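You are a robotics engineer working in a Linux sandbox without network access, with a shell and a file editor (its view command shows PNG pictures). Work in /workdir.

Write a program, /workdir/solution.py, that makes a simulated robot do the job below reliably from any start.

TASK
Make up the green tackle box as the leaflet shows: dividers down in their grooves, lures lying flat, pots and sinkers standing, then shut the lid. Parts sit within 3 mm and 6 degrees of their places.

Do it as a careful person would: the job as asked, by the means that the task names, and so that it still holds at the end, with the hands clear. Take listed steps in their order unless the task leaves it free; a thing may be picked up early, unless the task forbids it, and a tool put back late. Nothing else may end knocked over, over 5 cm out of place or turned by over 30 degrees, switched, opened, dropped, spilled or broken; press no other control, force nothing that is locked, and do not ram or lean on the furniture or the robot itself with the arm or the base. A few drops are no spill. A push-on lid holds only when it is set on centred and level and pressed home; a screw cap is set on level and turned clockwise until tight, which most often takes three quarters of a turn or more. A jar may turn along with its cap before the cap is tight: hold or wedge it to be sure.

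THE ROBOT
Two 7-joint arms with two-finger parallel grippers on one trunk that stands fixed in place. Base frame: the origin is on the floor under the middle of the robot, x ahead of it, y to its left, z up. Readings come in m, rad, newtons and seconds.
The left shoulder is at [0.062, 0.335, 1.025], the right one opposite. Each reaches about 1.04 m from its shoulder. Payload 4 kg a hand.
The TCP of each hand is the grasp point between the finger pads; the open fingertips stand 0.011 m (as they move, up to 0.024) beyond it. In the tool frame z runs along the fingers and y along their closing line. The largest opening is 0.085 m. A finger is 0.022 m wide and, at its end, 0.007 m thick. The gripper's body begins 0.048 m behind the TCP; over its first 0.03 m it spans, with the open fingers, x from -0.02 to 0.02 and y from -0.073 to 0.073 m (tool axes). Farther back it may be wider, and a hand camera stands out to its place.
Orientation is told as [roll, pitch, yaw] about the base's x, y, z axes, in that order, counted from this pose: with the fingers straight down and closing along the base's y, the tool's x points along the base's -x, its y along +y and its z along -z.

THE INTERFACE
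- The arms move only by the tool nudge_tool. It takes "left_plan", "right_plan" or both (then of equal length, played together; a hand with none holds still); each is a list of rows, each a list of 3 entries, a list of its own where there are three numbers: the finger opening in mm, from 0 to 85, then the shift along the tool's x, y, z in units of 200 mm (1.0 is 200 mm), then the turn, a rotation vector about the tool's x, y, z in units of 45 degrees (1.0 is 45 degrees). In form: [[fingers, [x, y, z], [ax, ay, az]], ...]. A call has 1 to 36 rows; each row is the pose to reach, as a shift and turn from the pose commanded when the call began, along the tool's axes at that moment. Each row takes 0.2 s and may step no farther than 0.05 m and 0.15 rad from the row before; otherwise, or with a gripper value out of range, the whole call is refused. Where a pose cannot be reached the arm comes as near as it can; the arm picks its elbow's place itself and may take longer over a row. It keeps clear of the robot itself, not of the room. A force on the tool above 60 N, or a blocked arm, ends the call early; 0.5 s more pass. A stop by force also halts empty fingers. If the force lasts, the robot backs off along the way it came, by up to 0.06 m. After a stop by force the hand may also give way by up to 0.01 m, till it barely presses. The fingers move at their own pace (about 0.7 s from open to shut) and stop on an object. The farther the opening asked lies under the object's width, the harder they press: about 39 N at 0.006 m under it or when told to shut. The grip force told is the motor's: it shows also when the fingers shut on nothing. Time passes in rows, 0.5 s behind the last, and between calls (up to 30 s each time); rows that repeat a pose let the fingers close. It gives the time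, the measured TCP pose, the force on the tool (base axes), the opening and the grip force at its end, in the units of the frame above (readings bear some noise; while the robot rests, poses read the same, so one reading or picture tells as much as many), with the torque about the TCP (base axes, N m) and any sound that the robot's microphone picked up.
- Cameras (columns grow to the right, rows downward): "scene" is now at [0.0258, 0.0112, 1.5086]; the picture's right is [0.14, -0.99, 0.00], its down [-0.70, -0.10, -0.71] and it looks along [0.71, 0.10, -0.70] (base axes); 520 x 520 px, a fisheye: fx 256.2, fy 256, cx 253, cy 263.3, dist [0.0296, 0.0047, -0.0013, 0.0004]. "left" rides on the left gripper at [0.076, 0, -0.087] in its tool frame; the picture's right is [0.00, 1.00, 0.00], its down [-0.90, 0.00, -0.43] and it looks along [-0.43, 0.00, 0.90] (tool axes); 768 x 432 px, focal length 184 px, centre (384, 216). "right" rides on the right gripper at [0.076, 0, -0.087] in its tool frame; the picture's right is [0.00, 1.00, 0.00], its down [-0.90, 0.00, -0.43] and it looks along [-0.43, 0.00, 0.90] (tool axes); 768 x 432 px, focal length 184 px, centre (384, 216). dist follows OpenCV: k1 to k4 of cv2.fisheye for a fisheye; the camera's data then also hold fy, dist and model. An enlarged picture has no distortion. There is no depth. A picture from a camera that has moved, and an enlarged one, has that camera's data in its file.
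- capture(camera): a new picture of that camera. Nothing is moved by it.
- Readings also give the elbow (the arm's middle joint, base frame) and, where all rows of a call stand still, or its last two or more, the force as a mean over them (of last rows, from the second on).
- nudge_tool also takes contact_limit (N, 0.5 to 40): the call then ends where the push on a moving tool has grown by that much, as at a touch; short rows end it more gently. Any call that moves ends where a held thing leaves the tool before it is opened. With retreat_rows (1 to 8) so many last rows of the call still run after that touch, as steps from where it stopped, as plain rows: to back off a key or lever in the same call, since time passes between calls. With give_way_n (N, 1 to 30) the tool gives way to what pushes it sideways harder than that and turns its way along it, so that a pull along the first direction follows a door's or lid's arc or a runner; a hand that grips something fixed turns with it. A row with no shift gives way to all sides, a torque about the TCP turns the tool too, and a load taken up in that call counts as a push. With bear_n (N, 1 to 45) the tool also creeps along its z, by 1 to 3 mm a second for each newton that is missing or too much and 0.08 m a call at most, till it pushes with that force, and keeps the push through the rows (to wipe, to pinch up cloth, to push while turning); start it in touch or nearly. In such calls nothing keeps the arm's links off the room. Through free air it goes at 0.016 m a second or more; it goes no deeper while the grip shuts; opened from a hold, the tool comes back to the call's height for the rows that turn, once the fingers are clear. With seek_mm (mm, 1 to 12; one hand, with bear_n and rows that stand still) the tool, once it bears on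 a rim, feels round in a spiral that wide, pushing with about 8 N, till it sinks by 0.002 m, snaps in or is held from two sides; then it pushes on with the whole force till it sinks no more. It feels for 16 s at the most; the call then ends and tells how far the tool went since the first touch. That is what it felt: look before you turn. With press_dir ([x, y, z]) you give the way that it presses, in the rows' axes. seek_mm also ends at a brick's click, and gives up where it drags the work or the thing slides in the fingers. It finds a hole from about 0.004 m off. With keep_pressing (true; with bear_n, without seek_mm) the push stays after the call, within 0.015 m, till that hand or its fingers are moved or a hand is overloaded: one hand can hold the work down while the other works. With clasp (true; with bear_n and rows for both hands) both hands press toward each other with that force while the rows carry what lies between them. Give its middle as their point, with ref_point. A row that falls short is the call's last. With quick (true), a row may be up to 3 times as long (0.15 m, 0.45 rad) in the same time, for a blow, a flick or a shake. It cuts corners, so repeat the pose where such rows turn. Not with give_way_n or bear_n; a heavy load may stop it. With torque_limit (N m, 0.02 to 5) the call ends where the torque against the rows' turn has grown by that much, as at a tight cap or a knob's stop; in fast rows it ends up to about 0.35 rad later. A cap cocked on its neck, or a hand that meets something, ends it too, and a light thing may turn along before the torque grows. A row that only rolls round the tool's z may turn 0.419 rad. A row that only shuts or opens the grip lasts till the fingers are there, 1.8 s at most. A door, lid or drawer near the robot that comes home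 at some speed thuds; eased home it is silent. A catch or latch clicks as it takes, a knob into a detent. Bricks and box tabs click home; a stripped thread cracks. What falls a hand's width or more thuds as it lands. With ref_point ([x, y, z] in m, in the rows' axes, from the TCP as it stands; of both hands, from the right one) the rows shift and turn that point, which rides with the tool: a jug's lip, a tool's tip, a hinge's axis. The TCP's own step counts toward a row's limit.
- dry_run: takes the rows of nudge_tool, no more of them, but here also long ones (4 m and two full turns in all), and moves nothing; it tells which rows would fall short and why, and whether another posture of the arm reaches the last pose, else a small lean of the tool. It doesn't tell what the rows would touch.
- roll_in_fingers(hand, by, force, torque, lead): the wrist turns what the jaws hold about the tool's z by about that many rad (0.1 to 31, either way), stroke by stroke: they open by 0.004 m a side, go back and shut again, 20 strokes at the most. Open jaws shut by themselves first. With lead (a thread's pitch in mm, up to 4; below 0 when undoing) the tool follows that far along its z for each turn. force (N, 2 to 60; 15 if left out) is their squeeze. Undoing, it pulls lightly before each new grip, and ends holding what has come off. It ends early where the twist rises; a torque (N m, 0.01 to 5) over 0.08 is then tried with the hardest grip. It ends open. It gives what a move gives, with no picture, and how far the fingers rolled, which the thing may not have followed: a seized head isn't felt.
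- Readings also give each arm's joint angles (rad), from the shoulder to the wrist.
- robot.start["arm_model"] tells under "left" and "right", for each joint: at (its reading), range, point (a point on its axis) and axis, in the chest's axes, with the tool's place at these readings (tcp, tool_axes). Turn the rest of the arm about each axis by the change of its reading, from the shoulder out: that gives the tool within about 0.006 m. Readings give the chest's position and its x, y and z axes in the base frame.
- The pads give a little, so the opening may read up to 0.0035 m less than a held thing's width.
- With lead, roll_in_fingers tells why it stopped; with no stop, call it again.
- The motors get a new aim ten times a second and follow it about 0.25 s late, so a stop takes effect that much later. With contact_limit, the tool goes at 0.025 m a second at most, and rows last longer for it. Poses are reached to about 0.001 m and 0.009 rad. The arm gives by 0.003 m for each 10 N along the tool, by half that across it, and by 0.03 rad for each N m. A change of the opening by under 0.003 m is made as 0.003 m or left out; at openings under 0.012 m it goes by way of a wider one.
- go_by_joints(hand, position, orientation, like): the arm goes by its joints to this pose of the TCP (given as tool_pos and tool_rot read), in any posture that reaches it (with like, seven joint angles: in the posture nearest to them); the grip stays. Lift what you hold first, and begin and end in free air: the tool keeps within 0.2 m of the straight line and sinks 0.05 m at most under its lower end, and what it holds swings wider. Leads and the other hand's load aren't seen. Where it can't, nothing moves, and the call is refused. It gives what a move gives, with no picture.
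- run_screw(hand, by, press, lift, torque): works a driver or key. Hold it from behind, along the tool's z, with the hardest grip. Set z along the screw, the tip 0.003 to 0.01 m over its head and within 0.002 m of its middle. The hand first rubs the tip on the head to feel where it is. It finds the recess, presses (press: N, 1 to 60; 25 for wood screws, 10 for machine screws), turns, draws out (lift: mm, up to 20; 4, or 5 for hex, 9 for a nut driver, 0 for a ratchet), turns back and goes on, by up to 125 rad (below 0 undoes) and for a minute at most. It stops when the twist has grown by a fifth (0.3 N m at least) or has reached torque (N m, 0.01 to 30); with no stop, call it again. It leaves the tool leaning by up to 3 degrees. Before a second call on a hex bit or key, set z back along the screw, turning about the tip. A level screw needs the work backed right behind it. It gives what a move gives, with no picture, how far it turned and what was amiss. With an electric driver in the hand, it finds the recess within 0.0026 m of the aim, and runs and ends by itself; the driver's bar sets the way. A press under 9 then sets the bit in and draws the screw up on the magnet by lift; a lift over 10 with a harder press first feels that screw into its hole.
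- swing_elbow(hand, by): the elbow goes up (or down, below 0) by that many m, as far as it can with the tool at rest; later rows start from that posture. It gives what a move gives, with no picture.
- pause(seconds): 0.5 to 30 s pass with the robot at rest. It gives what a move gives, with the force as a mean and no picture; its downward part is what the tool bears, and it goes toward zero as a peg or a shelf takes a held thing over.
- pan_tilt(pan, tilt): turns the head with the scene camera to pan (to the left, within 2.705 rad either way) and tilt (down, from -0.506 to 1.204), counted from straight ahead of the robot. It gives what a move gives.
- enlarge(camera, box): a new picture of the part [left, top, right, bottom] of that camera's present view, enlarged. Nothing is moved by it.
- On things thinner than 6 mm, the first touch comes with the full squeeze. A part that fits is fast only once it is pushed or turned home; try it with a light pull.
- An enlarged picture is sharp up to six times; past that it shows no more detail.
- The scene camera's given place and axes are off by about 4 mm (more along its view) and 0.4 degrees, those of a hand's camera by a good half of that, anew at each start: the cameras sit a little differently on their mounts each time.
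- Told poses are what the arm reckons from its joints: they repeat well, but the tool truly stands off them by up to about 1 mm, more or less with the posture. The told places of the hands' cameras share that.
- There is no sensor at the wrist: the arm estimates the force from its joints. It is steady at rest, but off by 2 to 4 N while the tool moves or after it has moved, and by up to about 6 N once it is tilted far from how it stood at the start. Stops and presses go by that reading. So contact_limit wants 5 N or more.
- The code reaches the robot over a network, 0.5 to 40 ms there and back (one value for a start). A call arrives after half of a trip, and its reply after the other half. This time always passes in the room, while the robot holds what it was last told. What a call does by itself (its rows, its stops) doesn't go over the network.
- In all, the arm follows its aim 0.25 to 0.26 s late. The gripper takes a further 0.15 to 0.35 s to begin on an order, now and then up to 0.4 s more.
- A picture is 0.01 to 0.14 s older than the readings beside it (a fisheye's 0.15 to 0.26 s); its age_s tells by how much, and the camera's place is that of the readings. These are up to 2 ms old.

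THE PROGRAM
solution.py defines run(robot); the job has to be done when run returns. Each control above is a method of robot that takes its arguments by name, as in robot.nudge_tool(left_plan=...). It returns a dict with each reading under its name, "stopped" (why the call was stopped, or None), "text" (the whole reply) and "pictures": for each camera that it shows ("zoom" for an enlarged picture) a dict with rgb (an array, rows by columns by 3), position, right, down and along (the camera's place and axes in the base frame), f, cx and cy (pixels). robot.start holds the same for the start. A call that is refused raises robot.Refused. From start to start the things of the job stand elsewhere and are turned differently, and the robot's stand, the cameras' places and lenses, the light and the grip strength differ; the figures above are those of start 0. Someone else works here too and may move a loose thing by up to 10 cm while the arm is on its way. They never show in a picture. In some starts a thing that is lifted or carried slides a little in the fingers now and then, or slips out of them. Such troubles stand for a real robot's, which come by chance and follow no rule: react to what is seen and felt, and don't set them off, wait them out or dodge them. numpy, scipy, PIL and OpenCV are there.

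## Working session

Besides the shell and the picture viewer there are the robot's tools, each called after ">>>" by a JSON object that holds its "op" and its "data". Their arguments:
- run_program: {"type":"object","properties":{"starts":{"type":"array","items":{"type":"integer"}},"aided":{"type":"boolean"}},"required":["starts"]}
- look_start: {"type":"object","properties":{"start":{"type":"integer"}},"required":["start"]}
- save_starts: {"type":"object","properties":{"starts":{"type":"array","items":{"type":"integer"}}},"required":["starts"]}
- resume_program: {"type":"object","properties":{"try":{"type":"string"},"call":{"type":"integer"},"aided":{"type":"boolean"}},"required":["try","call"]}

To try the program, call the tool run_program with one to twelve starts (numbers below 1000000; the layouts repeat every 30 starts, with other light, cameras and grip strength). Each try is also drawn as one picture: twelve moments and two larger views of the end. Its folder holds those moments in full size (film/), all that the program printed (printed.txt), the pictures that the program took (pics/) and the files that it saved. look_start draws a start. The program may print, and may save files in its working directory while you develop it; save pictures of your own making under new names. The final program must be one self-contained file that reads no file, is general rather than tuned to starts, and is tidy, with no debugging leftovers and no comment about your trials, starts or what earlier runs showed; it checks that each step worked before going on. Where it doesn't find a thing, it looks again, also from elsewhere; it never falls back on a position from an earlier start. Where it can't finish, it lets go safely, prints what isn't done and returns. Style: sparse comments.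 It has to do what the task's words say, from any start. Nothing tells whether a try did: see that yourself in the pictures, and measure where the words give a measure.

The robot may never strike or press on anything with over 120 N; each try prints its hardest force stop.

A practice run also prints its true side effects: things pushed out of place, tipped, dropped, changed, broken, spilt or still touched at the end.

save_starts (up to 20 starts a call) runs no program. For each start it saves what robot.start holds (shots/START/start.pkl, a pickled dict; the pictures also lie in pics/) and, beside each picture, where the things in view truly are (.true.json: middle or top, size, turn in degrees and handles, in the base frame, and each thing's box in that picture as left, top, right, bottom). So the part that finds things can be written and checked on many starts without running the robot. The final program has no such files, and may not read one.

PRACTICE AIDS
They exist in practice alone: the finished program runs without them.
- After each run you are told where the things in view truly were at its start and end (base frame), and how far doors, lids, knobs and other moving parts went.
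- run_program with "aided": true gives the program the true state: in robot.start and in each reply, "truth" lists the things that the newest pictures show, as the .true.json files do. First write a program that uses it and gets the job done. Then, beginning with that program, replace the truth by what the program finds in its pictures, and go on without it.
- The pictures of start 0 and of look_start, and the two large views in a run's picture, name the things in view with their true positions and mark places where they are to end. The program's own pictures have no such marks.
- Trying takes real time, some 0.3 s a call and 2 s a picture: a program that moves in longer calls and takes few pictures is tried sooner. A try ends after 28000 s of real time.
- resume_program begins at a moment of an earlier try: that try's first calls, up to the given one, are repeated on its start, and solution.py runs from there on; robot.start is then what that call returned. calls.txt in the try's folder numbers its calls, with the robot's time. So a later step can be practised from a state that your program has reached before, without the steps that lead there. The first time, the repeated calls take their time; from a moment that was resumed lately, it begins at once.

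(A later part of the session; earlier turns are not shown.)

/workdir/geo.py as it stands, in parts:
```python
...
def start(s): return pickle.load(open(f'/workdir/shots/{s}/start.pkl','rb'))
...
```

View /workdir/v.png

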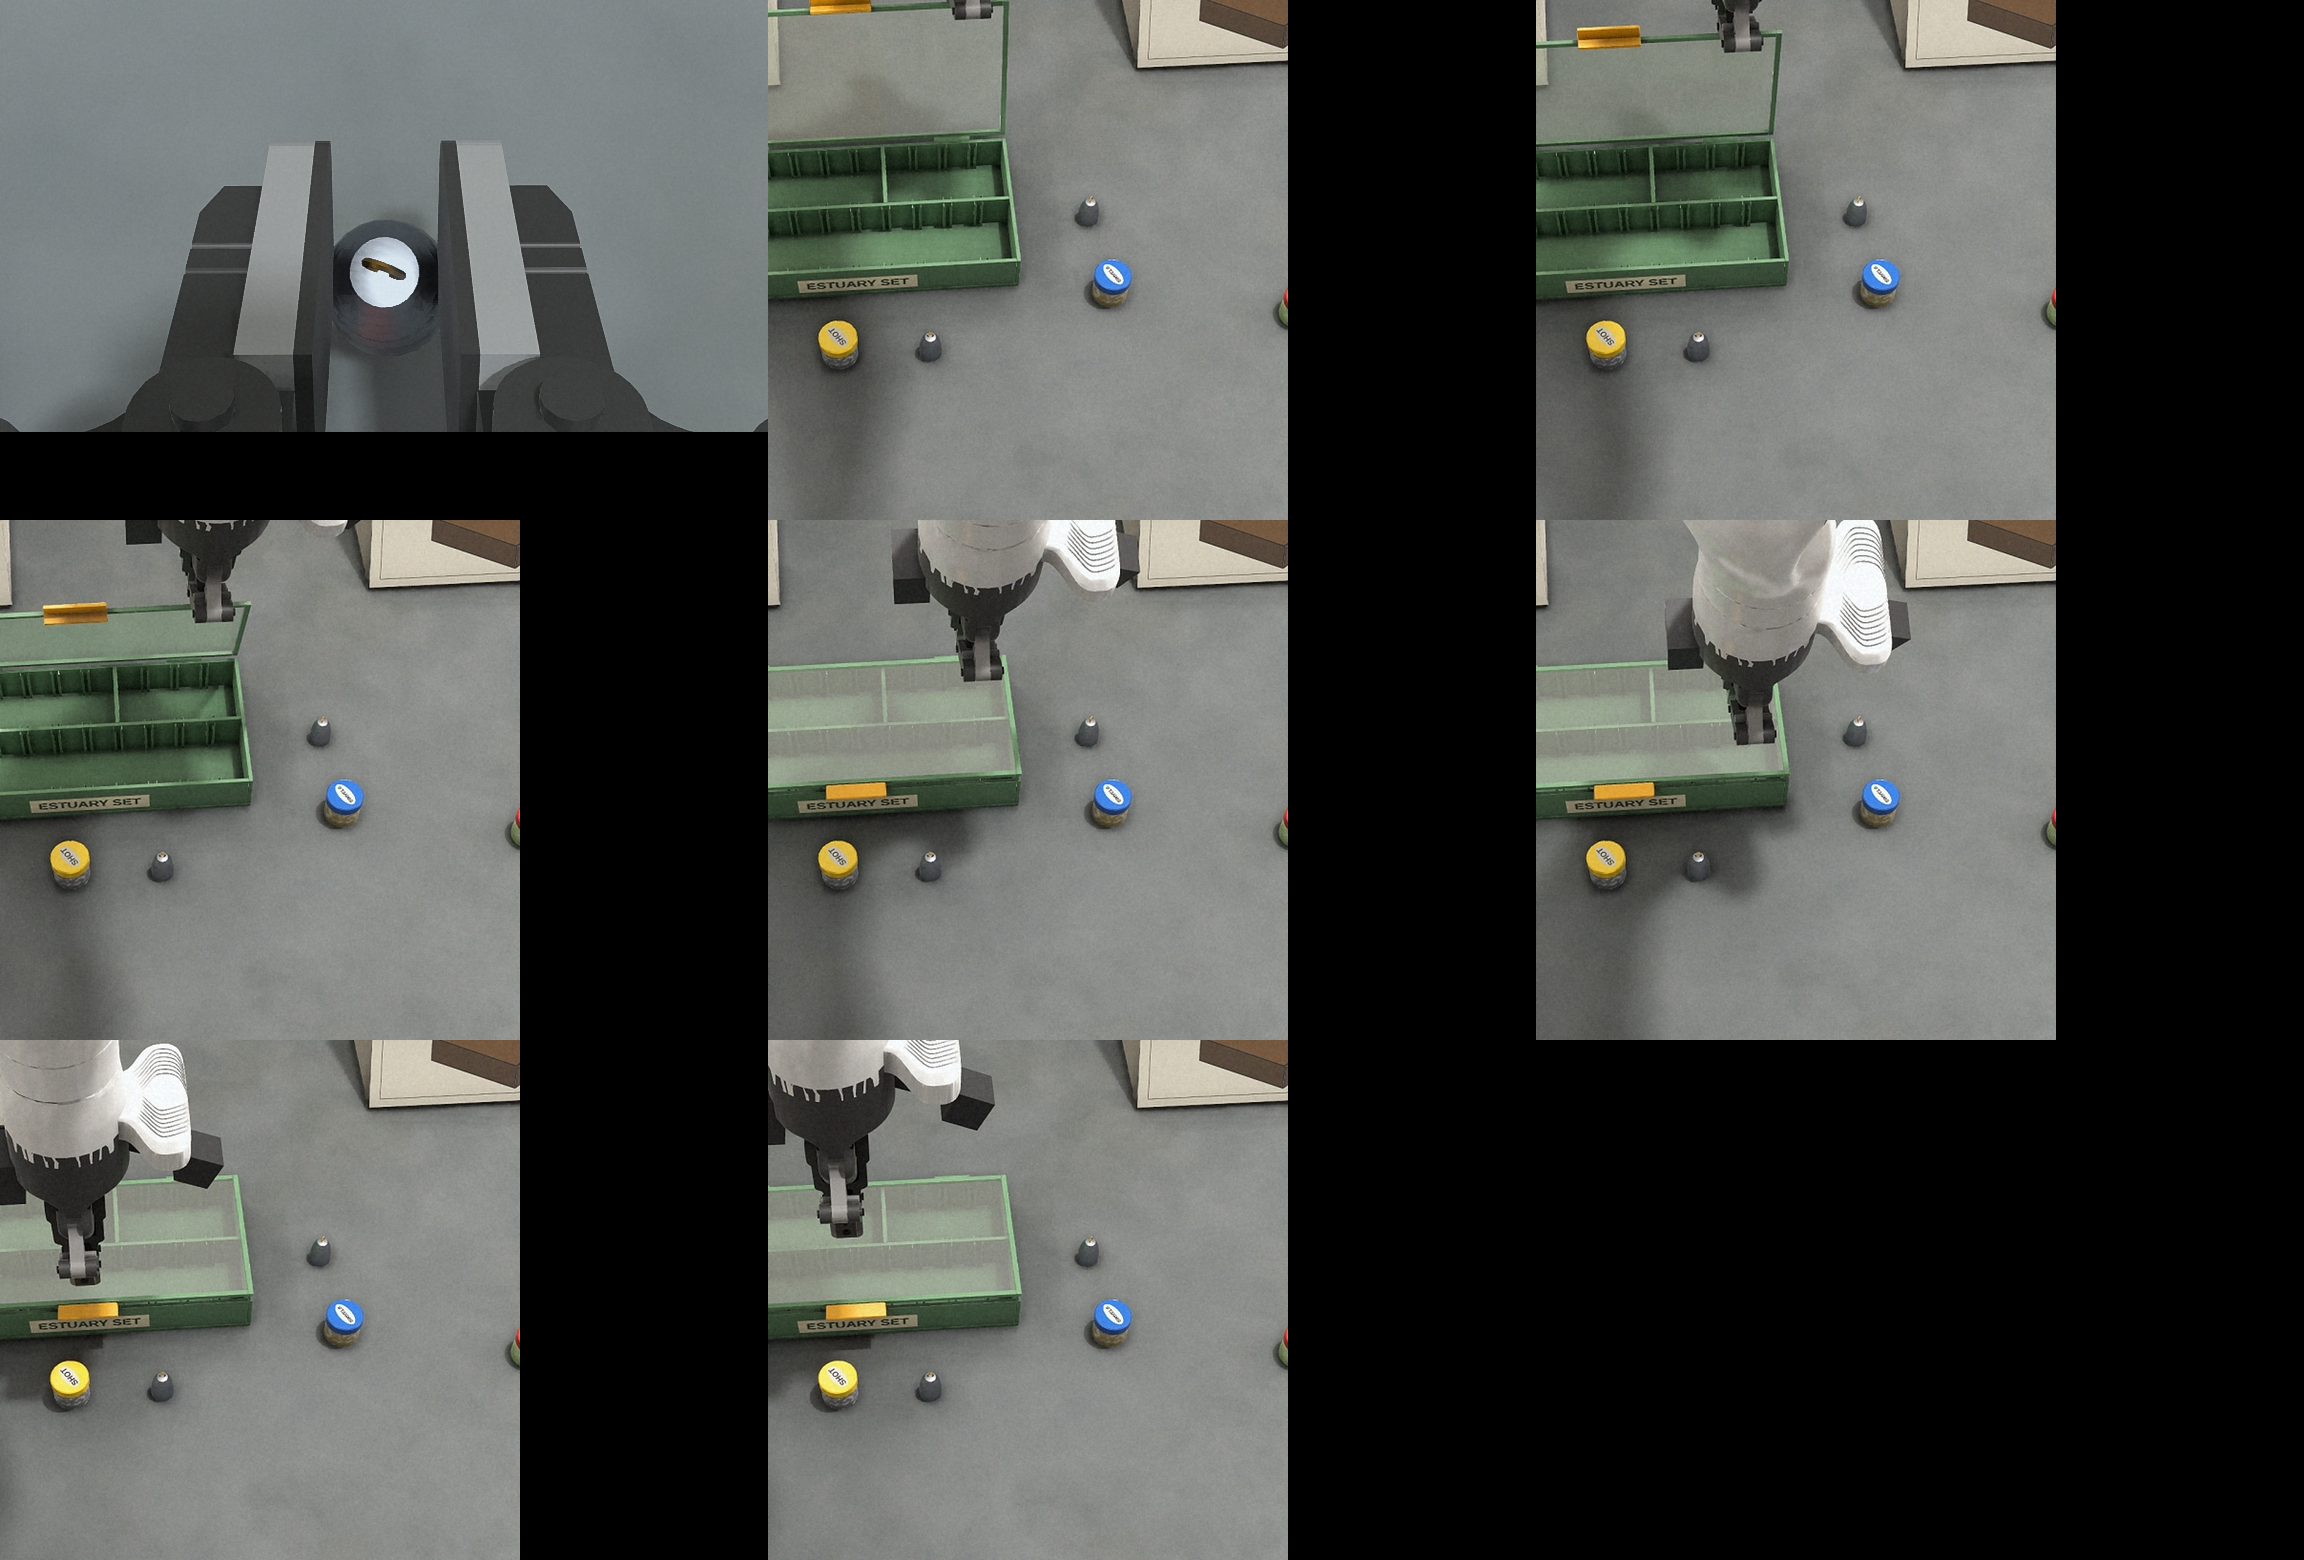

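```bash
cd /workdir && sed -n '/^def ornt/,$p' solution.py | tail -n +2; cat runs/011_start9/printed.txt; ls runs/011_start9 runs; cat runs/011_start9/calls.txt | tail -20
```

```text
def run(robot):
    b=Bot(robot); d=np.radians
    bx=things(b,'tackle')[0]; c=np.array(bx['centre']); c[2]=0.74; B=Rz(d(bx['yaw'])); by=bx['yaw']
    def L(x,y,z): return c+B@[x,y,z]
    def settle(h,p,R):
        for _ in range(3):
            b.move(h,p,R)
            if np.linalg.norm((b.pose(h)[0]-p)[:2])<0.0004: break
    h='right'; p=np.array([0.554,-0.334,0.753]); R=ornt(180,-45)
    if R[2,0]<0: R=ornt(180,45)
    print(R.round(2))
    b.go(h,p+Z*0.12,R)
    for hc,sq,drop in [(14,7,4),(15,7,4),(16,7,4),(16,7,4),(15,7,4),(17,6,3),(17,6,3),(18,4,2),(19,3,1),(15,7,5),(15,7,5),(15,7,6)]:
        t=near(b,'sinker',p); c0=np.array(t['centre']); p=c0.copy(); p[2]=0.74+hc/1000; p=p-R@[-0.011,0,tip(13)]
        if t['tilt']>5: break
        def st():
            t=near(b,'sinker',c0); return f"{np.round((np.array(t['centre'])-c0)*1000).astype(int)} tilt {t['tilt']}"
        b.move(h,p+Z*0.03,R,w=24); b.move(h,p,R); settle(h,p,R); g=b.grip(h,sq); b.move(h,p+Z*0.03,R); s0=st()
        if hc==14: zoomat(b,h,b.pose(h)[0]+R[:,2]*0.02,64,'held')
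        b.move(h,p+[-0.1,0,0.03],R); b.move(h,p+Z*0.03,R); b.move(h,p+Z*drop/1000,R); s1=st(); w=b.last[h+'_width']
        b.grip(h,19); b.move(h,p+Z*0.04,R); print(hc,drop,np.round(g,1),s0,'|',s1,w,'->',st()); p=c0
    b.move(h,b.pose(h)[0]+Z*0.14)
    R=ornt(by+180); b.grip(h,0)
    H=L(0.0,0.0625,0.0345)
    def at(ang,r): return H+B@[0,-r*np.cos(d(ang)),r*np.sin(d(ang))]
    R=ornt(by+180,0); R=Rot.from_rotvec(B[:,0]*d(20)).as_matrix()@R
    def tp(p): return p-R[:,2]*0.0244
    b.go(h,tp(at(125,0.123)+B@[0.09,0.02,0.05]),R)
    b.move(h,tp(at(125,0.123)+B@[0.09,0.02,-0.02]),R)
    for ang in (120,110,100,90,80,70,60,50,40,30,20,10):
        b.move(h,tp(at(ang,0.108)+B@[0.09,0.009*np.sin(d(ang)),0.003]),R,step=0.01); print(ang,b.last[h+'_force'],[(k,v) for k,v in b.last.items() if 'sound' in k or 'hear' in k or 'micro' in k],things(b,'tackle')[0]['centre'])
        if ang in(110,90,70,50,30): b.shot('scene',[215,200,325,310],'lid')
    b.move(h,tp(L(0.09,-0.05,0.07)),R); R=ornt(by+180); b.move(h,tp(L(0.0,-0.052,0.06)),R); b.shot('scene',[215,200,325,310],'lid')
    b.v=1
    r=b.move(h,tp(L(0.0,-0.052,0.03)),R,step=0.003,contact_limit=25); print(r['text']); print(b.pose(h)[0][2]-0.74-tip(0))
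    b.move(h,tp(L(0,-0.05,0.12)),R); b.shot('scene',[215,200,325,310],'lid')
    b.save()
[[ 0.71 -0.    0.71]
 [-0.   -1.   -0.  ]
 [ 0.71  0.   -0.71]]
mv right t 14.4 err [75.1 -0.8  0.7] [0.1 0.1 0.1] F [-0.9, 1.4, 0.4] w 0.0136 22.3 None
14 4 [13.6 26.3] [ 1  1 31] tilt 1 | [1 1 4] tilt 1 0.0136 -> [0 1 0] tilt 0
mv right t 24.0 err [-0.4  0.3  0.1] [ 0.   0.1 -0.1] F [-2.0, 1.3, 0.0] w 0.0065 0.1 stopped in row 1 (right hand): the held thing left the tool; the comma
mv right t 25.2 err [73.  -0.2 -0.7] [-0.1  0.2 -0.2] F [-0.8, 1.6, 0.7] w 0.0065 0.1 None
15 4 [13.3 22.6] [-22 -13  -6] tilt 101 | [-22 -13  -6] tilt 101 0.0065 -> [-22 -13  -6] tilt 101
120 [0.0, 0.9, 1.0] [] [0.575, 0.03, 0.757]
110 [-0.7, -0.3, -0.3] [] [0.575, 0.03, 0.757]
100 [-0.2, 1.8, -0.4] [] [0.575, 0.03, 0.757]
90 [-0.8, 1.0, 0.2] [] [0.575, 0.03, 0.757]
80 [-0.2, 0.5, 1.5] [] [0.575, 0.03, 0.757]
70 [0.0, 0.2, 0.9] [] [0.575, 0.03, 0.757]
60 [0.1, 0.7, 1.6] [] [0.575, 0.03, 0.757]
50 [-0.5, -0.5, 0.6] [] [0.575, 0.03, 0.757]
40 [-1.3, -0.1, 1.0] [] [0.575, 0.03, 0.757]
30 [0.7, 0.9, 1.5] [] [0.575, 0.03, 0.757]
20 [-0.6, 0.8, 1.5] [] [0.575, 0.03, 0.757]
10 [-1.6, 0.5, 0.2] [] [0.575, 0.03, 0.757]
mv right t 57.1 err [ 0.2 -0.1  9.6] [ 0.3 -0.1  0. ] F [-4.3, -3.7, 15.0] w 0.0 27.8 None
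t: 57.1
left_tool_pos: [0.4678, 0.2756, 1.0814]
left_tool_rot: [0.0, 0.0, 0.0]
left_force: [0.3, 1.0, -0.5]
left_torque: [-0.34, 0.0, -0.09]
left_width: 0.0852
left_grip_force: 0.0
left_joint angles: [-0.241, 0.281, -0.503, 1.452, 0.134, 1.443, 2.878]
left_elbow: [0.1691, 0.3631, 1.4302]
right_tool_pos: [0.5232, 0.0299, 0.804]
right_tool_rot: [-0.002, -0.005, 1.571]
right_force: [-4.3, -3.7, 15.0]
right_torque: [0.12, -0.05, -0.2]
right_width: 0.0
right_grip_force: 27.8
right_joint angles: [0.661, 0.887, 0.01, 1.285, -0.014, 0.967, -2.218]
right_elbow: [0.32, -0.1342, 1.2909]
right joints allow a turn about the tool's z of: [1.396, -5.934]
chest position: [-0.0003, -0.0002, 1.0248]
chest axes: [[1.0, 0.0, 0.0003], [0.0, 1.0, 0.0001], [-0.0003, -0.0001, 1.0]]
head pan, tilt: [-0.068, 0.997]
0.03960000000000006
mv right t 58.2 err [ 1.3 -1.  -8.8] [-0.   0.2  0. ] F [-0.2, 0.3, -1.5] w 0.0 26.8 None
runs:
002_start1
004_start1
005_start1
006_start14
007_start14
008_start14
009_start9
010_start9
011_start9

runs/011_start9:
calls.txt
film
film.png
log.pkl
pics
printed.txt
solution.py
31 43.3 s nudge_tool
32 44.2 s nudge_tool
33 44.2 s enlarge
34 45.2 s nudge_tool
35 46.1 s nudge_tool
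36 46.1 s enlarge
37 47.4 s nudge_tool
38 48.3 s nudge_tool
39 48.3 s enlarge
40 49.5 s nudge_tool
41 50.5 s nudge_tool
42 50.6 s enlarge
43 51.7 s nudge_tool
44 52.6 s nudge_tool
45 53.4 s nudge_tool
46 54.5 s nudge_tool
47 54.6 s enlarge
48 57.1 s nudge_tool
49 58.2 s nudge_tool
50 58.2 s enlarge
```

```bash
cd /workdir && cat tab.py; python tab.py | head -40; cat shots/9/pics/000_scene.true.json | head -c 2500
```

```text
import json,glob,pickle
for s in range(30):
    T={}
    for c in ['scene','left','right']:
        for t in json.load(open(f'shots/{s}/pics/000_{c}.true.json'))['things']:
            T[(t['name'],tuple(t['centre']))]=t
    d=pickle.load(open(f'shots/{s}/start.pkl','rb'))
    print('==',s,'L',d['left_tool_pos'],'R',d['right_tool_pos'],d['head pan, tilt'],d['chest position'])
    out=[]
    for (n,c),t in sorted(T.items()):
        out.append(f"{n.split()[0][:3]}{n.split()[-1][:3]} {c[0]:.3f},{c[1]:.3f}"+(f",{c[2]:.3f} y{t['yaw']:.0f} {t['size']}" if 'tackle' in n else f" y{t['yaw']:.0f}" if 'lure' in n else ''))
    print('  '+' | '.join(out))
== 0 L [0.5213, 0.3983, 1.0477] R [0.3727, -0.0501, 1.0608] [0.136, 0.778] [0.0, -0.0, 1.025]
  belsin 0.455,-0.043 | belsin 0.462,0.075 | belsin 0.580,-0.071 | blupot 0.699,-0.200 | boxdiv 0.454,0.296 | boxdiv 0.459,0.329 | boxdiv 0.463,0.363 | boxdiv 0.468,0.397 | boxdiv 0.473,0.430 | boxdiv 0.478,0.464 | grelur 0.586,0.337 y-15 | grebox 0.657,0.117,0.757 y-129 [0.246, 0.121, 0.034] | oralur 0.677,0.458 y148 | redpot 0.566,-0.145 | whilur 0.591,0.497 y-43 | yelpot 0.708,-0.286
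== 1 L [0.4378, 0.3226, 1.0636] R [0.3762, -0.0167, 1.0556] [0.12, 1.014] [0.0, -0.0001, 1.0247]
  belsin 0.445,0.090 | belsin 0.626,-0.074 | belsin 0.627,-0.260 | blupot 0.626,-0.321 | boxdiv 0.401,0.455 | boxdiv 0.411,0.422 | boxdiv 0.421,0.390 | boxdiv 0.431,0.358 | boxdiv 0.442,0.325 | boxdiv 0.452,0.293 | grelur 0.439,0.173 y144 | grebox 0.587,0.087,0.757 y-86 [0.246, 0.121, 0.034] | oralur 0.605,0.482 y121 | redpot 0.698,0.079 | whilur 0.624,0.279 y89 | yelpot 0.764,-0.030
== 2 L [0.4863, 0.2417, 1.0569] R [0.5173, -0.1667, 1.0285] [0.216, 0.724] [-0.0, 0.0, 1.025]
  belsin 0.492,-0.187 | belsin 0.537,-0.193 | belsin 0.765,-0.326 | blupot 0.599,-0.144 | boxdiv 0.463,0.284 | boxdiv 0.464,0.250 | boxdiv 0.465,0.216 | boxdiv 0.466,0.182 | boxdiv 0.468,0.148 | boxdiv 0.469,0.114 | grelur 0.581,0.288 y-71 | grebox 0.656,0.035,0.757 y32 [0.246, 0.121, 0.034] | oralur 0.514,0.379 y11 | redpot 0.738,-0.372 | whilur 0.668,0.398 y-78 | yelpot 0.729,-0.177
== 3 L [0.5389, 0.3362, 1.0106] R [0.4389, -0.1357, 1.0653] [0.375, 1.201] [0.0002, 0.0002, 1.0249]
  belsin 0.437,-0.248 | belsin 0.635,-0.250 | belsin 0.645,0.016 | blupot 0.532,-0.290 | boxdiv 0.465,0.375 | boxdiv 0.469,0.342 | boxdiv 0.474,0.308 | boxdiv 0.478,0.274 | boxdiv 0.482,0.240 | boxdiv 0.487,0.207 | grelur 0.577,0.250 y-151 | grebox 0.482,-0.056,0.757 y-129 [0.246, 0.121, 0.034] | oralur 0.388,0.404 y93 | redpot 0.433,-0.307 | whilur 0.379,0.167 y-179 | yelpot 0.662,-0.032
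== 4 L [0.4739, 0.2657, 1.0298] R [0.4305, -0.1616, 1.0694] [-0.133, 1.011] [0.0002, -0.0, 1.0248]
  belsin 0.441,-0.379 | belsin 0.473,-0.299 | belsin 0.540,-0.168 | blupot 0.542,0.151 | boxdiv 0.372,0.213 | boxdiv 0.372,0.247 | boxdiv 0.372,0.281 | boxdiv 0.372,0.315 | boxdiv 0.372,0.349 | boxdiv 0.372,0.383 | grelur 0.435,0.231 y102 | grebox 0.381,0.009,0.757 y-71 [0.246, 0.121, 0.034] | oralur 0.525,0.023 y113 | redpot 0.634,-0.101 | whilur 0.295,0.340 y53 | yelpot 0.358,-0.381
== 5 L [0.4537, 0.2989, 1.0485] R [0.4441, -0.121, 1.0743] [-0.101, 0.997] [0.0001, 0.0002, 1.0248]
  belsin 0.359,-0.150 | belsin 0.435,-0.322 | belsin 0.465,-0.113 | blupot 0.447,-0.240 | boxdiv 0.380,0.426 | boxdiv 0.391,0.394 | boxdiv 0.402,0.361 | boxdiv 0.413,0.329 | boxdiv 0.424,0.297 | boxdiv 0.435,0.265 | grelur 0.600,0.218 y173 | grebox 0.507,0.006,0.757 y-7 [0.246, 0.121, 0.034] | oralur 0.544,0.261 y2 | redpot 0.458,-0.158 | whilur 0.633,0.329 y-37 | yelpot 0.352,-0.223
== 6 L [0.49, 0.2359, 1.0559] R [0.5072, -0.1964, 1.022] [0.293, 1.059] [0.0, -0.0, 1.0247]
  belsin 0.335,-0.170 | belsin 0.491,-0.150 | belsin 0.557,-0.346 | blupot 0.258,-0.006 | boxdiv 0.317,0.193 | boxdiv 0.317,0.227 | boxdiv 0.318,0.261 | boxdiv 0.319,0.295 | boxdiv 0.319,0.329 | boxdiv 0.320,0.363 | grelur 0.412,0.143 y-132 | grebox 0.444,-0.050,0.757 y-173 [0.246, 0.121, 0.034] | oralur 0.480,0.145 y-94 | redpot 0.369,-0.249 | whilur 0.491,0.332 y38 | yelpot 0.624,-0.162
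== 7 L [0.5105, 0.1869, 1.0173] R [0.4578, -0.2934, 1.0583] [-0.23, 1.054] [0.0002, 0.0, 1.0248]
  belsin 0.396,-0.312 | belsin 0.396,0.048 | belsin 0.457,-0.276 | blupot 0.559,-0.296 | boxdiv 0.452,0.090 | boxdiv 0.454,0.124 | boxdiv 0.457,0.158 | boxdiv 0.459,0.192 | boxdiv 0.462,0.226 | boxdiv 0.464,0.260 | grelur 0.667,0.185 y84 | grebox 0.619,-0.059,0.757 y-106 [0.246, 0.121, 0.034] | oralur 0.549,0.193 y120 | redpot 0.740,-0.332 | whilur 0.626,0.400 y38 | yelpot 0.702,-0.240
== 8 L [0.5264, 0.3884, 1.0362] R [0.5372, -0.0773, 0.9873] [0.227, 1.037] [-0.0, -0.0, 1.0249]
  belsin 0.352,-0.150 | belsin 0.451,-0.288 | belsin 0.518,-0.243 | blupot 0.466,-0.094 | boxdiv 0.404,0.309 | boxdiv 0.408,0.343 | boxdiv 0.413,0.377 | boxdiv 0.417,0.410 | boxdiv 0.421,0.444 | boxdiv 0.425,0.478 | grelur 0.550,0.243 y43 | grebox 0.480,0.077,0.757 y5 [0.246, 0.121, 0.034] | oralur 0.607,0.407 y-71 | redpot 0.698,-0.028 | whilur 0.632,0.293 y107 | yelpot 0.464,-0.343
== 9 L [0.4682, 0.2757, 1.0812] R [0.5234, -0.1447, 1.0221] [-0.068, 0.997] [0.0, -0.0001, 1.0248]
  belsin 0.460,-0.022 | belsin 0.554,-0.334 | belsin 0.575,-0.155 | blupot 0.503,-0.162 | boxdiv 0.408,0.437 | boxdiv 0.414,0.403 | boxdiv 0.420,0.370 | boxdiv 0.426,0.336 | boxdiv 0.432,0.303 | boxdiv 0.438,0.269 | grelur 0.576,0.495 y66 | grebox 0.575,0.030,0.757 y-90 [0.246, 0.121, 0.034] | oralur 0.635,0.229 y-82 | redpot 0.474,-0.301 | whilur 0.541,0.401 y142 | yelpot 0.462,0.045
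== 10 L [0.4608, 0.2881, 1.0511] R [0.444, -0.119, 1.0878] [-0.059, 0.901] [-0.0, 0.0, 1.0248]
  belsin 0.340,-0.255 | belsin 0.522,-0.238 | belsin 0.552,-0.117 | blupot 0.344,-0.365 | boxdiv 0.368,0.261 | boxdiv 0.372,0.295 | boxdiv 0.377,0.329 | boxdiv 0.381,0.363 | boxdiv 0.386,0.396 | boxdiv 0.390,0.430 | grelur 0.406,0.492 y-152 | grebox 0.432,0.087,0.757 y-49 [0.246, 0.121, 0.034] | oralur 0.520,0.288 y1 | redpot 0.601,-0.180 | whilur 0.540,0.438 y-20 | yelpot 0.410,-0.114
== 11 L [0.4887, 0.3931, 1.0815] R [0.4552, -0.0633, 1.0209] [0.065, 0.953] [-0.0, -0.0, 1.0246]
  belsin 0.452,-0.274 | belsin 0.568,-0.142 | belsin 0.688,-0.118 | blupot 0.439,-0.211 | boxdiv 0.449,0.371 | boxdiv 0.449,0.405 | boxdiv 0.449,0.439 | boxdiv 0.450,0.269 | boxdiv 0.450,0.303 | boxdiv 0.450,0.337 | grelur 0.594,0.454 y27 | grebox 0.609,0.071,0.757 y128 [0.246, 0.121, 0.034] | oralur 0.681,0.300 y-78 | redpot 0.427,-0.116 | whilur 0.597,0.286 y76 | yelpot 0.822,-0.015
== 12 L [0.5265, 0.3327, 1.0366] R [0.529, -0.1267, 0.9915] [-0.175, 0.892] [0.0, 0.0001, 1.0248]
  belsin 0.505,-0.141 | belsin 0.610,-0.111 | belsin 0.651,-0.323 | blupot 0.501,-0.240 | boxdiv 0.493,0.216 | boxdiv 0.497,0.250 | boxdiv 0.501,0.284 | boxdiv 0.505,0.317 | boxdiv 0.508,0.351 | boxdiv 0.512,0.385 | grelur 0.706,0.242 y138 | grebox 0.540,0.030,0.757 y179 [0.246, 0.121, 0.034] | oralur 0.625,0.268 y-168 | redpot 0.712,-0.101 | whilur 0.603,0.371 y130 | yelpot 0.711,0.115
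== 13 L [0.5199, 0.452, 0.9614] R [0.446, -0.1122, 1.0567] [-0.229, 0.684] [0.0001, -0.0001, 1.0248]
  belsin 0.615,-0.098 | belsin 0.775,-0.161 | belsin 0.794,-0.036 | blupot 0.544,-0.213 | boxdiv 0.419,0.411 | boxdiv 0.423,0.377 | boxdiv 0.427,0.344 | boxdiv 0.431,0.310 | boxdiv 0.436,0.276 | boxdiv 0.440,0.242 | grelur 0.698,0.194 y-3 | grebox 0.519,0.038,0.757 y-24 [0.246, 0.121, 0.034] | oralur 0.625,0.422 y44 | redpot 0.670,-0.124 | whilur 0.612,0.260 y-179 | yelpot 0.688,-0.343
== 14 L [0.494, 0.3859, 1.0877] R [0.3759, -0.0166, 0.9853] [0.14, 0.714] [0.0001, 0.0001, 1.0246]
  belsin 0.344,-0.221 | belsin 0.431,0.112 | belsin 0.639,-0.117 | blupot 0.358,-0.085 | boxdiv 0.380,0.278 | boxdiv 0.386,0.312 | boxdiv 0.392,0.345 | boxdiv 0.397,0.379 | boxdiv 0.403,0.412 | boxdiv 0.409,0.446 | grelur 0.547,0.412 y-94 | grebox 0.540,0.082,0.757 y-88 [0.246, 0.121, 0.034] | oralur 0.644,0.449 y114 | redpot 0.429,-0.109 | whilur 0.582,0.277 y-40 | yelpot 0.681,0.084
== 15 L [0.5037, 0.2034, 1.0478] R [0.4113, -0.2054, 1.0863] [-0.354, 0.955] [-0.0002, -0.0001, 1.0247]
  belsin 0.266,0.172 | belsin 0.442,-0.285 | belsin 0.513,-0.183 | blupot 0.557,-0.225 | boxdiv 0.342,0.207 | boxdiv 0.354,0.238 | boxdiv 0.367,0.270 | boxdiv 0.379,0.302 | boxdiv 0.391,0.333 | boxdiv 0.404,0.365 | grelur 0.421,0.087 y-18 | grebox 0.360,-0.029,0.757 y-178 [0.246, 0.121, 0.034] | oralur 0.333,0.131 y1 | redpot 0.507,-0.319 | whilur 0.569,0.330 y-84 | yelpot 0.437,-0.174
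== 16 L [0.5439, 0.3384, 0.9994] R [0.506, -0.1981, 1.0095] [0.382, 0.77] [0.0, 0.0002, 1.0247]
  belsin 0.394,-0.227 | belsin 0.540,-0.401 | belsin 0.658,-0.322 | blupot 0.366,-0.061 | boxdiv 0.363,0.105 | boxdiv 0.366,0.139 | boxdiv 0.369,0.173 | boxdiv 0.372,0.207 | boxdiv 0.375,0.240 | boxdiv 0.379,0.274 | grelur 0.496,0.267 y-143 | grebox 0.567,-0.003,0.757 y146 [0.246, 0.121, 0.034] | oralur 0.497,0.430 y80 | redpot 0.517,-0.169 | whilur 0.639,0.409 y-63 | yelpot 0.385,-0.127
== 17 L [0.4677, 0.2755, 1.0902] R [0.4469, -0.1093, 1.0652] [-0.082, 0.768] [-0.0, -0.0001, 1.0248]
  belsin 0.600,-0.093 | belsin 0.738,-0.009 | belsin 0.827,-0.126 | blupot 0.537,-0.358 | boxdiv 0.491,0.506 | boxdiv 0.498,0.473 | boxdiv 0.505,0.440 | boxdiv 0.513,0.407 | boxdiv 0.520,0.374 | boxdiv 0.527,0.340 | grelur 0.553,0.253 y-148 | grebox 0.551,0.071,0.757 y-170 [0.246, 0.121, 0.034] | oralur 0.421,0.203 y-155 | redpot 0.619,-0.276 | whilur 0.713,0.225 y-96 | yelpot 0.619,-0.184
== 18 L [0.4944, 0.2259, 0.9909] R [0.4478, -0.1037, 1.0523] [0.042, 0.965] [-0.0002, -0.0002, 1.0247]
  belsin 0.299,-0.085 | belsin 0.416,0.010 | belsin 0.559,-0.219 | blupot 0.450,-0.369 | boxdiv 0.373,0.369 | boxdiv 0.388,0.339 | boxdiv 0.404,0.308 | boxdiv 0.419,0.278 | boxdiv 0.434,0.247 | boxdiv 0.449,0.217 | grelur 0.349,0.009 y-81 | grebox 0.517,-0.046,0.757 y-94 [0.246, 0.121, 0.034] | oralur 0.353,0.427 y-176 | redpot 0.335,-0.381 | whilur 0.618,0.440 y139 | yelpot 0.389,-0.189
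== 19 L [0.4624, 0.285, 1.0327] R [0.4195, -0.189, 1.075] [0.101, 0.974] [0.0002, 0.0002, 1.0247]
  belsin 0.452,-0.058 | belsin 0.630,-0.284 | belsin 0.746,-0.365 | blupot 0.797,-0.158 | boxdiv 0.512,0.347 | boxdiv 0.516,0.313 | boxdiv 0.520,0.280 | boxdiv 0.524,0.246 | boxdiv 0.528,0.212 | boxdiv 0.532,0.178 | grelur 0.482,-0.006 y177 | grebox 0.639,-0.026,0.757 y77 [0.246, 0.121, 0.034] | oralur 0.705,0.222 y59 | redpot 0.522,-0.297 | whilur 0.822,-0.040 y83 | yelpot 0.462,-0.141
{"time_s": 0.0, "things": [{"name": "green tackle box", "centre": [0.575, 0.03, 0.757], "size": [0.246, 0.121, 0.034], "yaw": -90.0, "tilt": 0, "foot_top_z": [0.74, 0.774], "box": [197, 227, 269, 265]}, {"name": "box divider", "centre": [0.408, 0.437, 0.761], "size": [0.003, 0.055, 0.03], "yaw": -80.0, "tilt": 0, "foot_top_z": [0.746, 0.775], "box": [115, 283, 120, 300]}, {"name": "box divider", "centre": [0.414, 0.403, 0.761], "size": [0.003, 0.055, 0.03], "yaw": -80.0, "tilt": 0, "foot_top_z": [0.746, 0.775], "box": [124, 281, 129, 298]}, {"name": "box divider", "centre": [0.42, 0.37, 0.761], "size": [0.003, 0.055, 0.03], "yaw": -80.0, "tilt": 0, "foot_top_z": [0.746, 0.775], "box": [133, 279, 138, 296]}, {"name": "box divider", "centre": [0.426, 0.336, 0.761], "size": [0.003, 0.055, 0.03], "yaw": -80.0, "tilt": 0, "foot_top_z": [0.746, 0.775], "box": [143, 276, 147, 294]}, {"name": "box divider", "centre": [0.432, 0.303, 0.761], "size": [0.003, 0.055, 0.03], "yaw": -80.0, "tilt": 0, "foot_top_z": [0.746, 0.775], "box": [152, 274, 156, 292]}, {"name": "box divider", "centre": [0.438, 0.269, 0.761], "size": [0.003, 0.055, 0.03], "yaw": -80.0, "tilt": 0, "foot_top_z": [0.746, 0.775]}, {"name": "green minnow lure", "centre": [0.576, 0.495, 0.748], "size": [0.078, 0.02, 0.016], "yaw": 66.0, "tilt":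 3, "foot_top_z": [0.739, 0.757], "box": [108, 251, 123, 258]}, {"name": "white popper lure", "centre": [0.541, 0.401, 0.748], "size": [0.078, 0.022, 0.017], "yaw": 142.0, "tilt": 3, "foot_top_z": [0.739, 0.758], "box": [127, 253, 143, 268]}, {"name": "orange crank lure", "centre": [0.635, 0.229, 0.748], "size": [0.054, 0.024, 0.017], "yaw": -82.0, "tilt": 3, "foot_top_z": [0.739, 0.758], "box": [174, 234, 189, 240]}, {"name": "yellow shot pot", "centre": [0.462, 0.045, 0.753], "size": [0.028, 0.028, 0.026], "yaw": 35.0, "tilt": 0, "foot_top_z": [0.74, 0.766], "box": [225, 268, 234, 278]}, {"name": "blue swivel pot", "centre": [0.503, -0.162, 0.753], "size": [0.028, 0.028, 0.026], "yaw": 29.0, "tilt": 0, "foot_top_z": [0.74, 0.766], "box": [286, 255, 294, 265]}, {"name": "red bead pot", "centre": [0.474, -0.301, 0.753], "size": [0.028, 0.028, 0.026], "yaw": -140.0, "tilt": 0, "foot_top_z": [0.74, 0.766], "box": [324, 260, 334, 269]}, {"name": "bell sinker", "centre": [0.46, -0.022, 0.753], "size": [0.016, 0.016, 0.027], "yaw": 89.0, "tilt": 0, "foot_top_z": [0.74, 0.767]}, {"name": "bell sinker", "centre": [0.575, -0.155, 0.753], "size": [0.016, 0.016, 0.027], "yaw
```

```bash
cd /workdir && ls runs/005_start1/pics runs/006_start14/pics | head -80; python - <<'E'
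import pickle
for r in ['005_start1','006_start14','011_start9']:
    L=pickle.load(open(f'runs/{r}/log.pkl','rb'))
    print(r,[(i,p['cam'],p['tag'],round(p['f'])) for i,p in enumerate(L)])
s=pickle.load(open('shots/9/start.pkl','rb'))
print(s.keys()); print(s['arm_model']); print({k:(v if k!='rgb' else v.shape) for k,v in s['pictures']['scene'].items()})
E
```

```text
runs/005_start1/pics:
000_left.json
000_left.png
000_right.json
000_right.png
000_scene.json
000_scene.png
002_zoom.json
002_zoom.png
006_left.json
006_left.png
007_zoom.json
007_zoom.png
008_zoom.json
008_zoom.png
009_zoom.json
009_zoom.png
010_zoom.json
010_zoom.png
011_zoom.json
011_zoom.png
013_left.json
013_left.png
014_zoom.json
014_zoom.png
015_zoom.json
015_zoom.png
016_zoom.json
016_zoom.png
021_left.json
021_left.png
022_zoom.json
022_zoom.png
025_left.json
025_left.png
026_zoom.json
026_zoom.png
028_right.json
028_right.png
029_zoom.json
029_zoom.png
030_scene.json
030_scene.png
031_zoom.json
031_zoom.png

runs/006_start14/pics:
000_left.json
000_left.png
000_right.json
000_right.png
000_scene.json
000_scene.png
007_zoom.json
007_zoom.png
009_zoom.json
009_zoom.png
010_zoom.json
010_zoom.png
012_zoom.json
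012_zoom.png
015_zoom.json
015_zoom.png
017_zoom.json
017_zoom.png
019_zoom.json
019_zoom.png
022_zoom.json
022_zoom.png
026_right.json
026_right.png
027_zoom.json
027_zoom.png
028_zoom.json
028_zoom.png
029_zoom.json
029_zoom.png
034_zoom.json
034_zoom.png
035_zoom.json
005_start1 [(0, 'scene', '', 986), (1, 'left', '', 184), (2, 'left', '', 551), (3, 'left', '', 1101), (4, 'left', '', 1101), (5, 'left', '', 1101), (6, 'left', '', 551), (7, 'left', '', 184), (8, 'left', '', 551), (9, 'left', '', 1101), (10, 'left', '', 1101), (11, 'left', '', 184), (12, 'left', '', 551), (13, 'left', '', 184), (14, 'left', '', 551), (15, 'right', '', 184), (16, 'right', '', 1101), (17, 'scene', '', 256), (18, 'scene', '', 1263)]
006_start14 [(0, 'right', 'xz', 470), (1, 'right', 'yz85', 470), (2, 'right', 'yz85', 881), (3, 'right', 'yz50', 881), (4, 'right', 'yz30', 881), (5, 'right', 'yz10', 881), (6, 'right', 'yz0', 881), (7, 'right', 'xz0', 881), (8, 'right', '', 184), (9, 'right', 'lid', 352), (10, 'right', 'hinge', 1101), (11, 'right', 'tab', 1101), (12, 'right', 'sinker', 1101), (13, 'right', 'pot', 1101)]
011_start9 [(0, 'right', 'held', 1101), (1, 'scene', 'lid', 1163), (2, 'scene', 'lid', 1163), (3, 'scene', 'lid', 1163), (4, 'scene', 'lid', 1163), (5, 'scene', 'lid', 1163), (6, 'scene', 'lid', 1163), (7, 'scene', 'lid', 1163)]
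dict_keys(['stopped', 'text', 't', 'left_tool_pos', 'left_tool_rot', 'left_force', 'left_torque', 'left_width', 'left_grip_force', 'left_joint angles', 'left_elbow', 'right_tool_pos', 'right_tool_rot', 'right_force', 'right_torque', 'right_width', 'right_grip_force', 'right_joint angles', 'right_elbow', 'chest position', 'chest axes', 'head pan, tilt', 'pictures', 'arm_model'])
{'left': {'at': [-0.24086, 0.28082, -0.50335, 1.45194, 0.13526, 1.44339, 2.87822], 'range': [[-3.05433, 3.05433], [-2.19911, 2.19911], [-3.05433, 3.05433], [0.03491, 2.53073], [-3.05433, 3.05433], [-2.04204, 2.04204], [-3.05433, 3.05433]], 'point': [[0.06, 0.33, -0.1284], [0.0587, 0.3352, 0.0], [0.1138, 0.3553, 0.2021], [0.1689, 0.3631, 0.4051], [0.367, 0.3032, 0.3795], [0.4684, 0.2757, 0.366], [0.4684, 0.2756, 0.1986]], 'axis': [[0.0, 0.0, -1.0], [-0.2385, 0.9711, 0.0], [0.2691, 0.0661, 0.9608], [0.2411, 0.9612, -0.1337], [0.9578, -0.2579, -0.1271], [0.2601, 0.9656, 0.0001], [0.0, 0.0001, -1.0]], 'slides': [False, False, False, False, False, False, False], 'tcp': [0.4684, 0.2756, 0.0565], 'tool_axes': [[-1.0, -0.0002, 0.0], [-0.0002, 1.0, 0.0001], [0.0, 0.0001, -1.0]]}, 'right': {'at': [0.00803, 0.55606, -0.64769, 1.29521, 0.32795, 1.39714, 2.50385], 'range': [[-3.05433, 3.05433], [-2.19911, 2.19911], [-3.05433, 3.05433], [0.03491, 2.53073], [-3.05433, 3.05433], [-2.04204, 2.04204], [-3.05433, 3.05433]], 'point': [[0.06, -0.33, -0.1284], [0.06, -0.3354, 0.0], [0.1711, -0.3409, 0.1787], [0.2789, -0.3349, 0.3594], [0.4404, -0.2075, 0.3252], [0.524, -0.1452, 0.3067], [0.5236, -0.145, 0.1393]], 'axis': [[0.0, 0.0, 1.0], [-0.0079, 1.0, 0.0], [-0.5278, -0.0042, -0.8494], [-0.5188, 0.7934, 0.3185], [-0.7908, -0.5869, 0.174], [-0.5958, 0.8032, 0.0014], [0.0018, -0.0004, 1.0]], 'slides': [False, False, False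, False, False, False, False], 'tcp': [0.5234, -0.145, -0.0028], 'tool_axes': [[-1.0, -0.0004, 0.0018], [-0.0004, 1.0, 0.0004], [-0.0018, 0.0004, -1.0]]}}
{'position': array([ 0.0143, -0.0048,  1.4917]), 'right': array([-0.068 , -0.9977,  0.    ]), 'down': array([-0.838 ,  0.0571, -0.5426]), 'along': array([ 0.5414, -0.0369, -0.84  ]), 'f': 256.2, 'cx': 253.0, 'cy': 263.3, 'fy': 256.0, 'dist': array([ 0.0296,  0.0047, -0.0013,  0.0004]), 'model': 'fisheye', 'age_s': 0.197, 'rgb': (520, 520, 3)}
```

View /workdir/runs/011_start9/film.png

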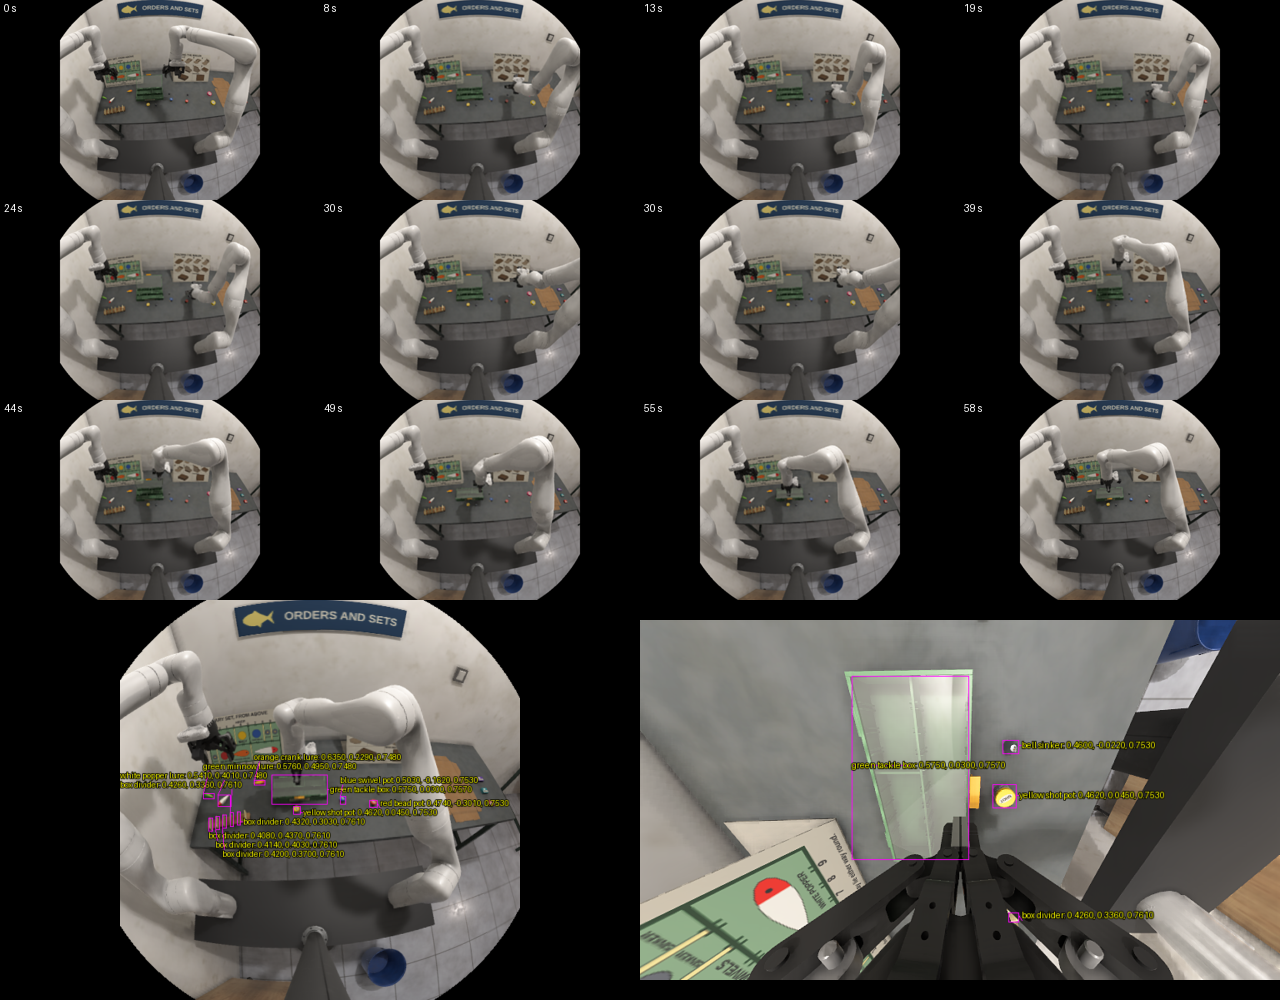

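```bash
cd /workdir && df -h . | tail -1 && cat runs/005_start1/pics/007_zoom.json && echo && cat runs/005_start1/pics/006_left.json && echo && cat runs/005_start1/pics/002_zoom.json && python - <<'E'
import pickle,numpy as np
for s in range(30):
    d=pickle.load(open(f'shots/{s}/start.pkl','rb')); P=d['pictures']
    print(s,[ (round(P[c]['f'],1),P[c]['cx'],P[c]['cy']) for c in P],end=' | ')
    if s%3==2: print()
E
```

```text
/dev/vda        252G  1.6G   80G   2% /
{"position": [0.5212, 0.081, 0.9298], "right": [-0.071, 0.9975, -0.0043], "down": [0.9009, 0.0659, 0.429], "along": [0.4282, 0.0267, -0.9033], "f": 550.6, "cx": 384.0, "cy": 432.0, "age_s": 0.036}
{"position": [0.5212, 0.081, 0.9298], "right": [-0.071, 0.9975, -0.0042], "down": [0.9009, 0.0659, 0.429], "along": [0.4282, 0.0267, -0.9033], "f": 183.5, "cx": 384.0, "cy": 216.0, "age_s": 0.049}
{"position": [0.013, 0.0085, 1.4905], "right": [0.1196, -0.9928, 0.0001], "down": [-0.8429, -0.1016, -0.5283], "along": [0.5246, 0.0631, -0.849], "f": 986.2, "cx": 468.4, "cy": 711.4, "age_s": 0.23}0 [(256.2, 253.0, 263.3), (183.5, 384.0, 216.0), (183.5, 384.0, 216.0)] | 1 [(256.2, 253.0, 263.3), (183.5, 384.0, 216.0), (183.5, 384.0, 216.0)] | 2 [(256.2, 253.0, 263.3), (183.5, 384.0, 216.0), (183.5, 384.0, 216.0)] | 
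3 [(256.2, 253.0, 263.3), (183.5, 384.0, 216.0), (183.5, 384.0, 216.0)] | 4 [(256.2, 253.0, 263.3), (183.5, 384.0, 216.0), (183.5, 384.0, 216.0)] | 5 [(256.2, 253.0, 263.3), (183.5, 384.0, 216.0), (183.5, 384.0, 216.0)] | 
6 [(256.2, 253.0, 263.3), (183.5, 384.0, 216.0), (183.5, 384.0, 216.0)] | 7 [(256.2, 253.0, 263.3), (183.5, 384.0, 216.0), (183.5, 384.0, 216.0)] | 8 [(256.2, 253.0, 263.3), (183.5, 384.0, 216.0), (183.5, 384.0, 216.0)] | 
9 [(256.2, 253.0, 263.3), (183.5, 384.0, 216.0), (183.5, 384.0, 216.0)] | 10 [(256.2, 253.0, 263.3), (183.5, 384.0, 216.0), (183.5, 384.0, 216.0)] | 11 [(256.2, 253.0, 263.3), (183.5, 384.0, 216.0), (183.5, 384.0, 216.0)] | 
12 [(256.2, 253.0, 263.3), (183.5, 384.0, 216.0), (183.5, 384.0, 216.0)] | 13 [(256.2, 253.0, 263.3), (183.5, 384.0, 216.0), (183.5, 384.0, 216.0)] | 14 [(256.2, 253.0, 263.3), (183.5, 384.0, 216.0), (183.5, 384.0, 216.0)] | 
15 [(256.2, 253.0, 263.3), (183.5, 384.0, 216.0), (183.5, 384.0, 216.0)] | 16 [(256.2, 253.0, 263.3), (183.5, 384.0, 216.0), (183.5, 384.0, 216.0)] | 17 [(256.2, 253.0, 263.3), (183.5, 384.0, 216.0), (183.5, 384.0, 216.0)] | 
18 [(256.2, 253.0, 263.3), (183.5, 384.0, 216.0), (183.5, 384.0, 216.0)] | 19 [(256.2, 253.0, 263.3), (183.5, 384.0, 216.0), (183.5, 384.0, 216.0)] | 20 [(256.2, 253.0, 263.3), (183.5, 384.0, 216.0), (183.5, 384.0, 216.0)] | 
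21 [(256.2, 253.0, 263.3), (183.5, 384.0, 216.0), (183.5, 384.0, 216.0)] | 22 [(256.2, 253.0, 263.3), (183.5, 384.0, 216.0), (183.5, 384.0, 216.0)] | 23 [(256.2, 253.0, 263.3), (183.5, 384.0, 216.0), (183.5, 384.0, 216.0)] | 
24 [(256.2, 253.0, 263.3), (183.5, 384.0, 216.0), (183.5, 384.0, 216.0)] | 25 [(256.2, 253.0, 263.3), (183.5, 384.0, 216.0), (183.5, 384.0, 216.0)] | 26 [(256.2, 253.0, 263.3), (183.5, 384.0, 216.0), (183.5, 384.0, 216.0)] | 
27 [(256.2, 253.0, 263.3), (183.5, 384.0, 216.0), (183.5, 384.0, 216.0)] | 28 [(256.2, 253.0, 263.3), (183.5, 384.0, 216.0), (183.5, 384.0, 216.0)] | 29 [(256.2, 253.0, 263.3), (183.5, 384.0, 216.0), (183.5, 384.0, 216.0)] | 
```

```bash
cd /workdir && python - <<'E'
import cv2,numpy as np
ims=[cv2.imread(f'shots/{s}/pics/000_scene.png')[110:400,40:480] for s in range(0,30,2)][:12]
cv2.imwrite('v.png',np.vstack([np.hstack(ims[i:i+4]) for i in (0,4,8)]))
E
```

```text
(no output)
```

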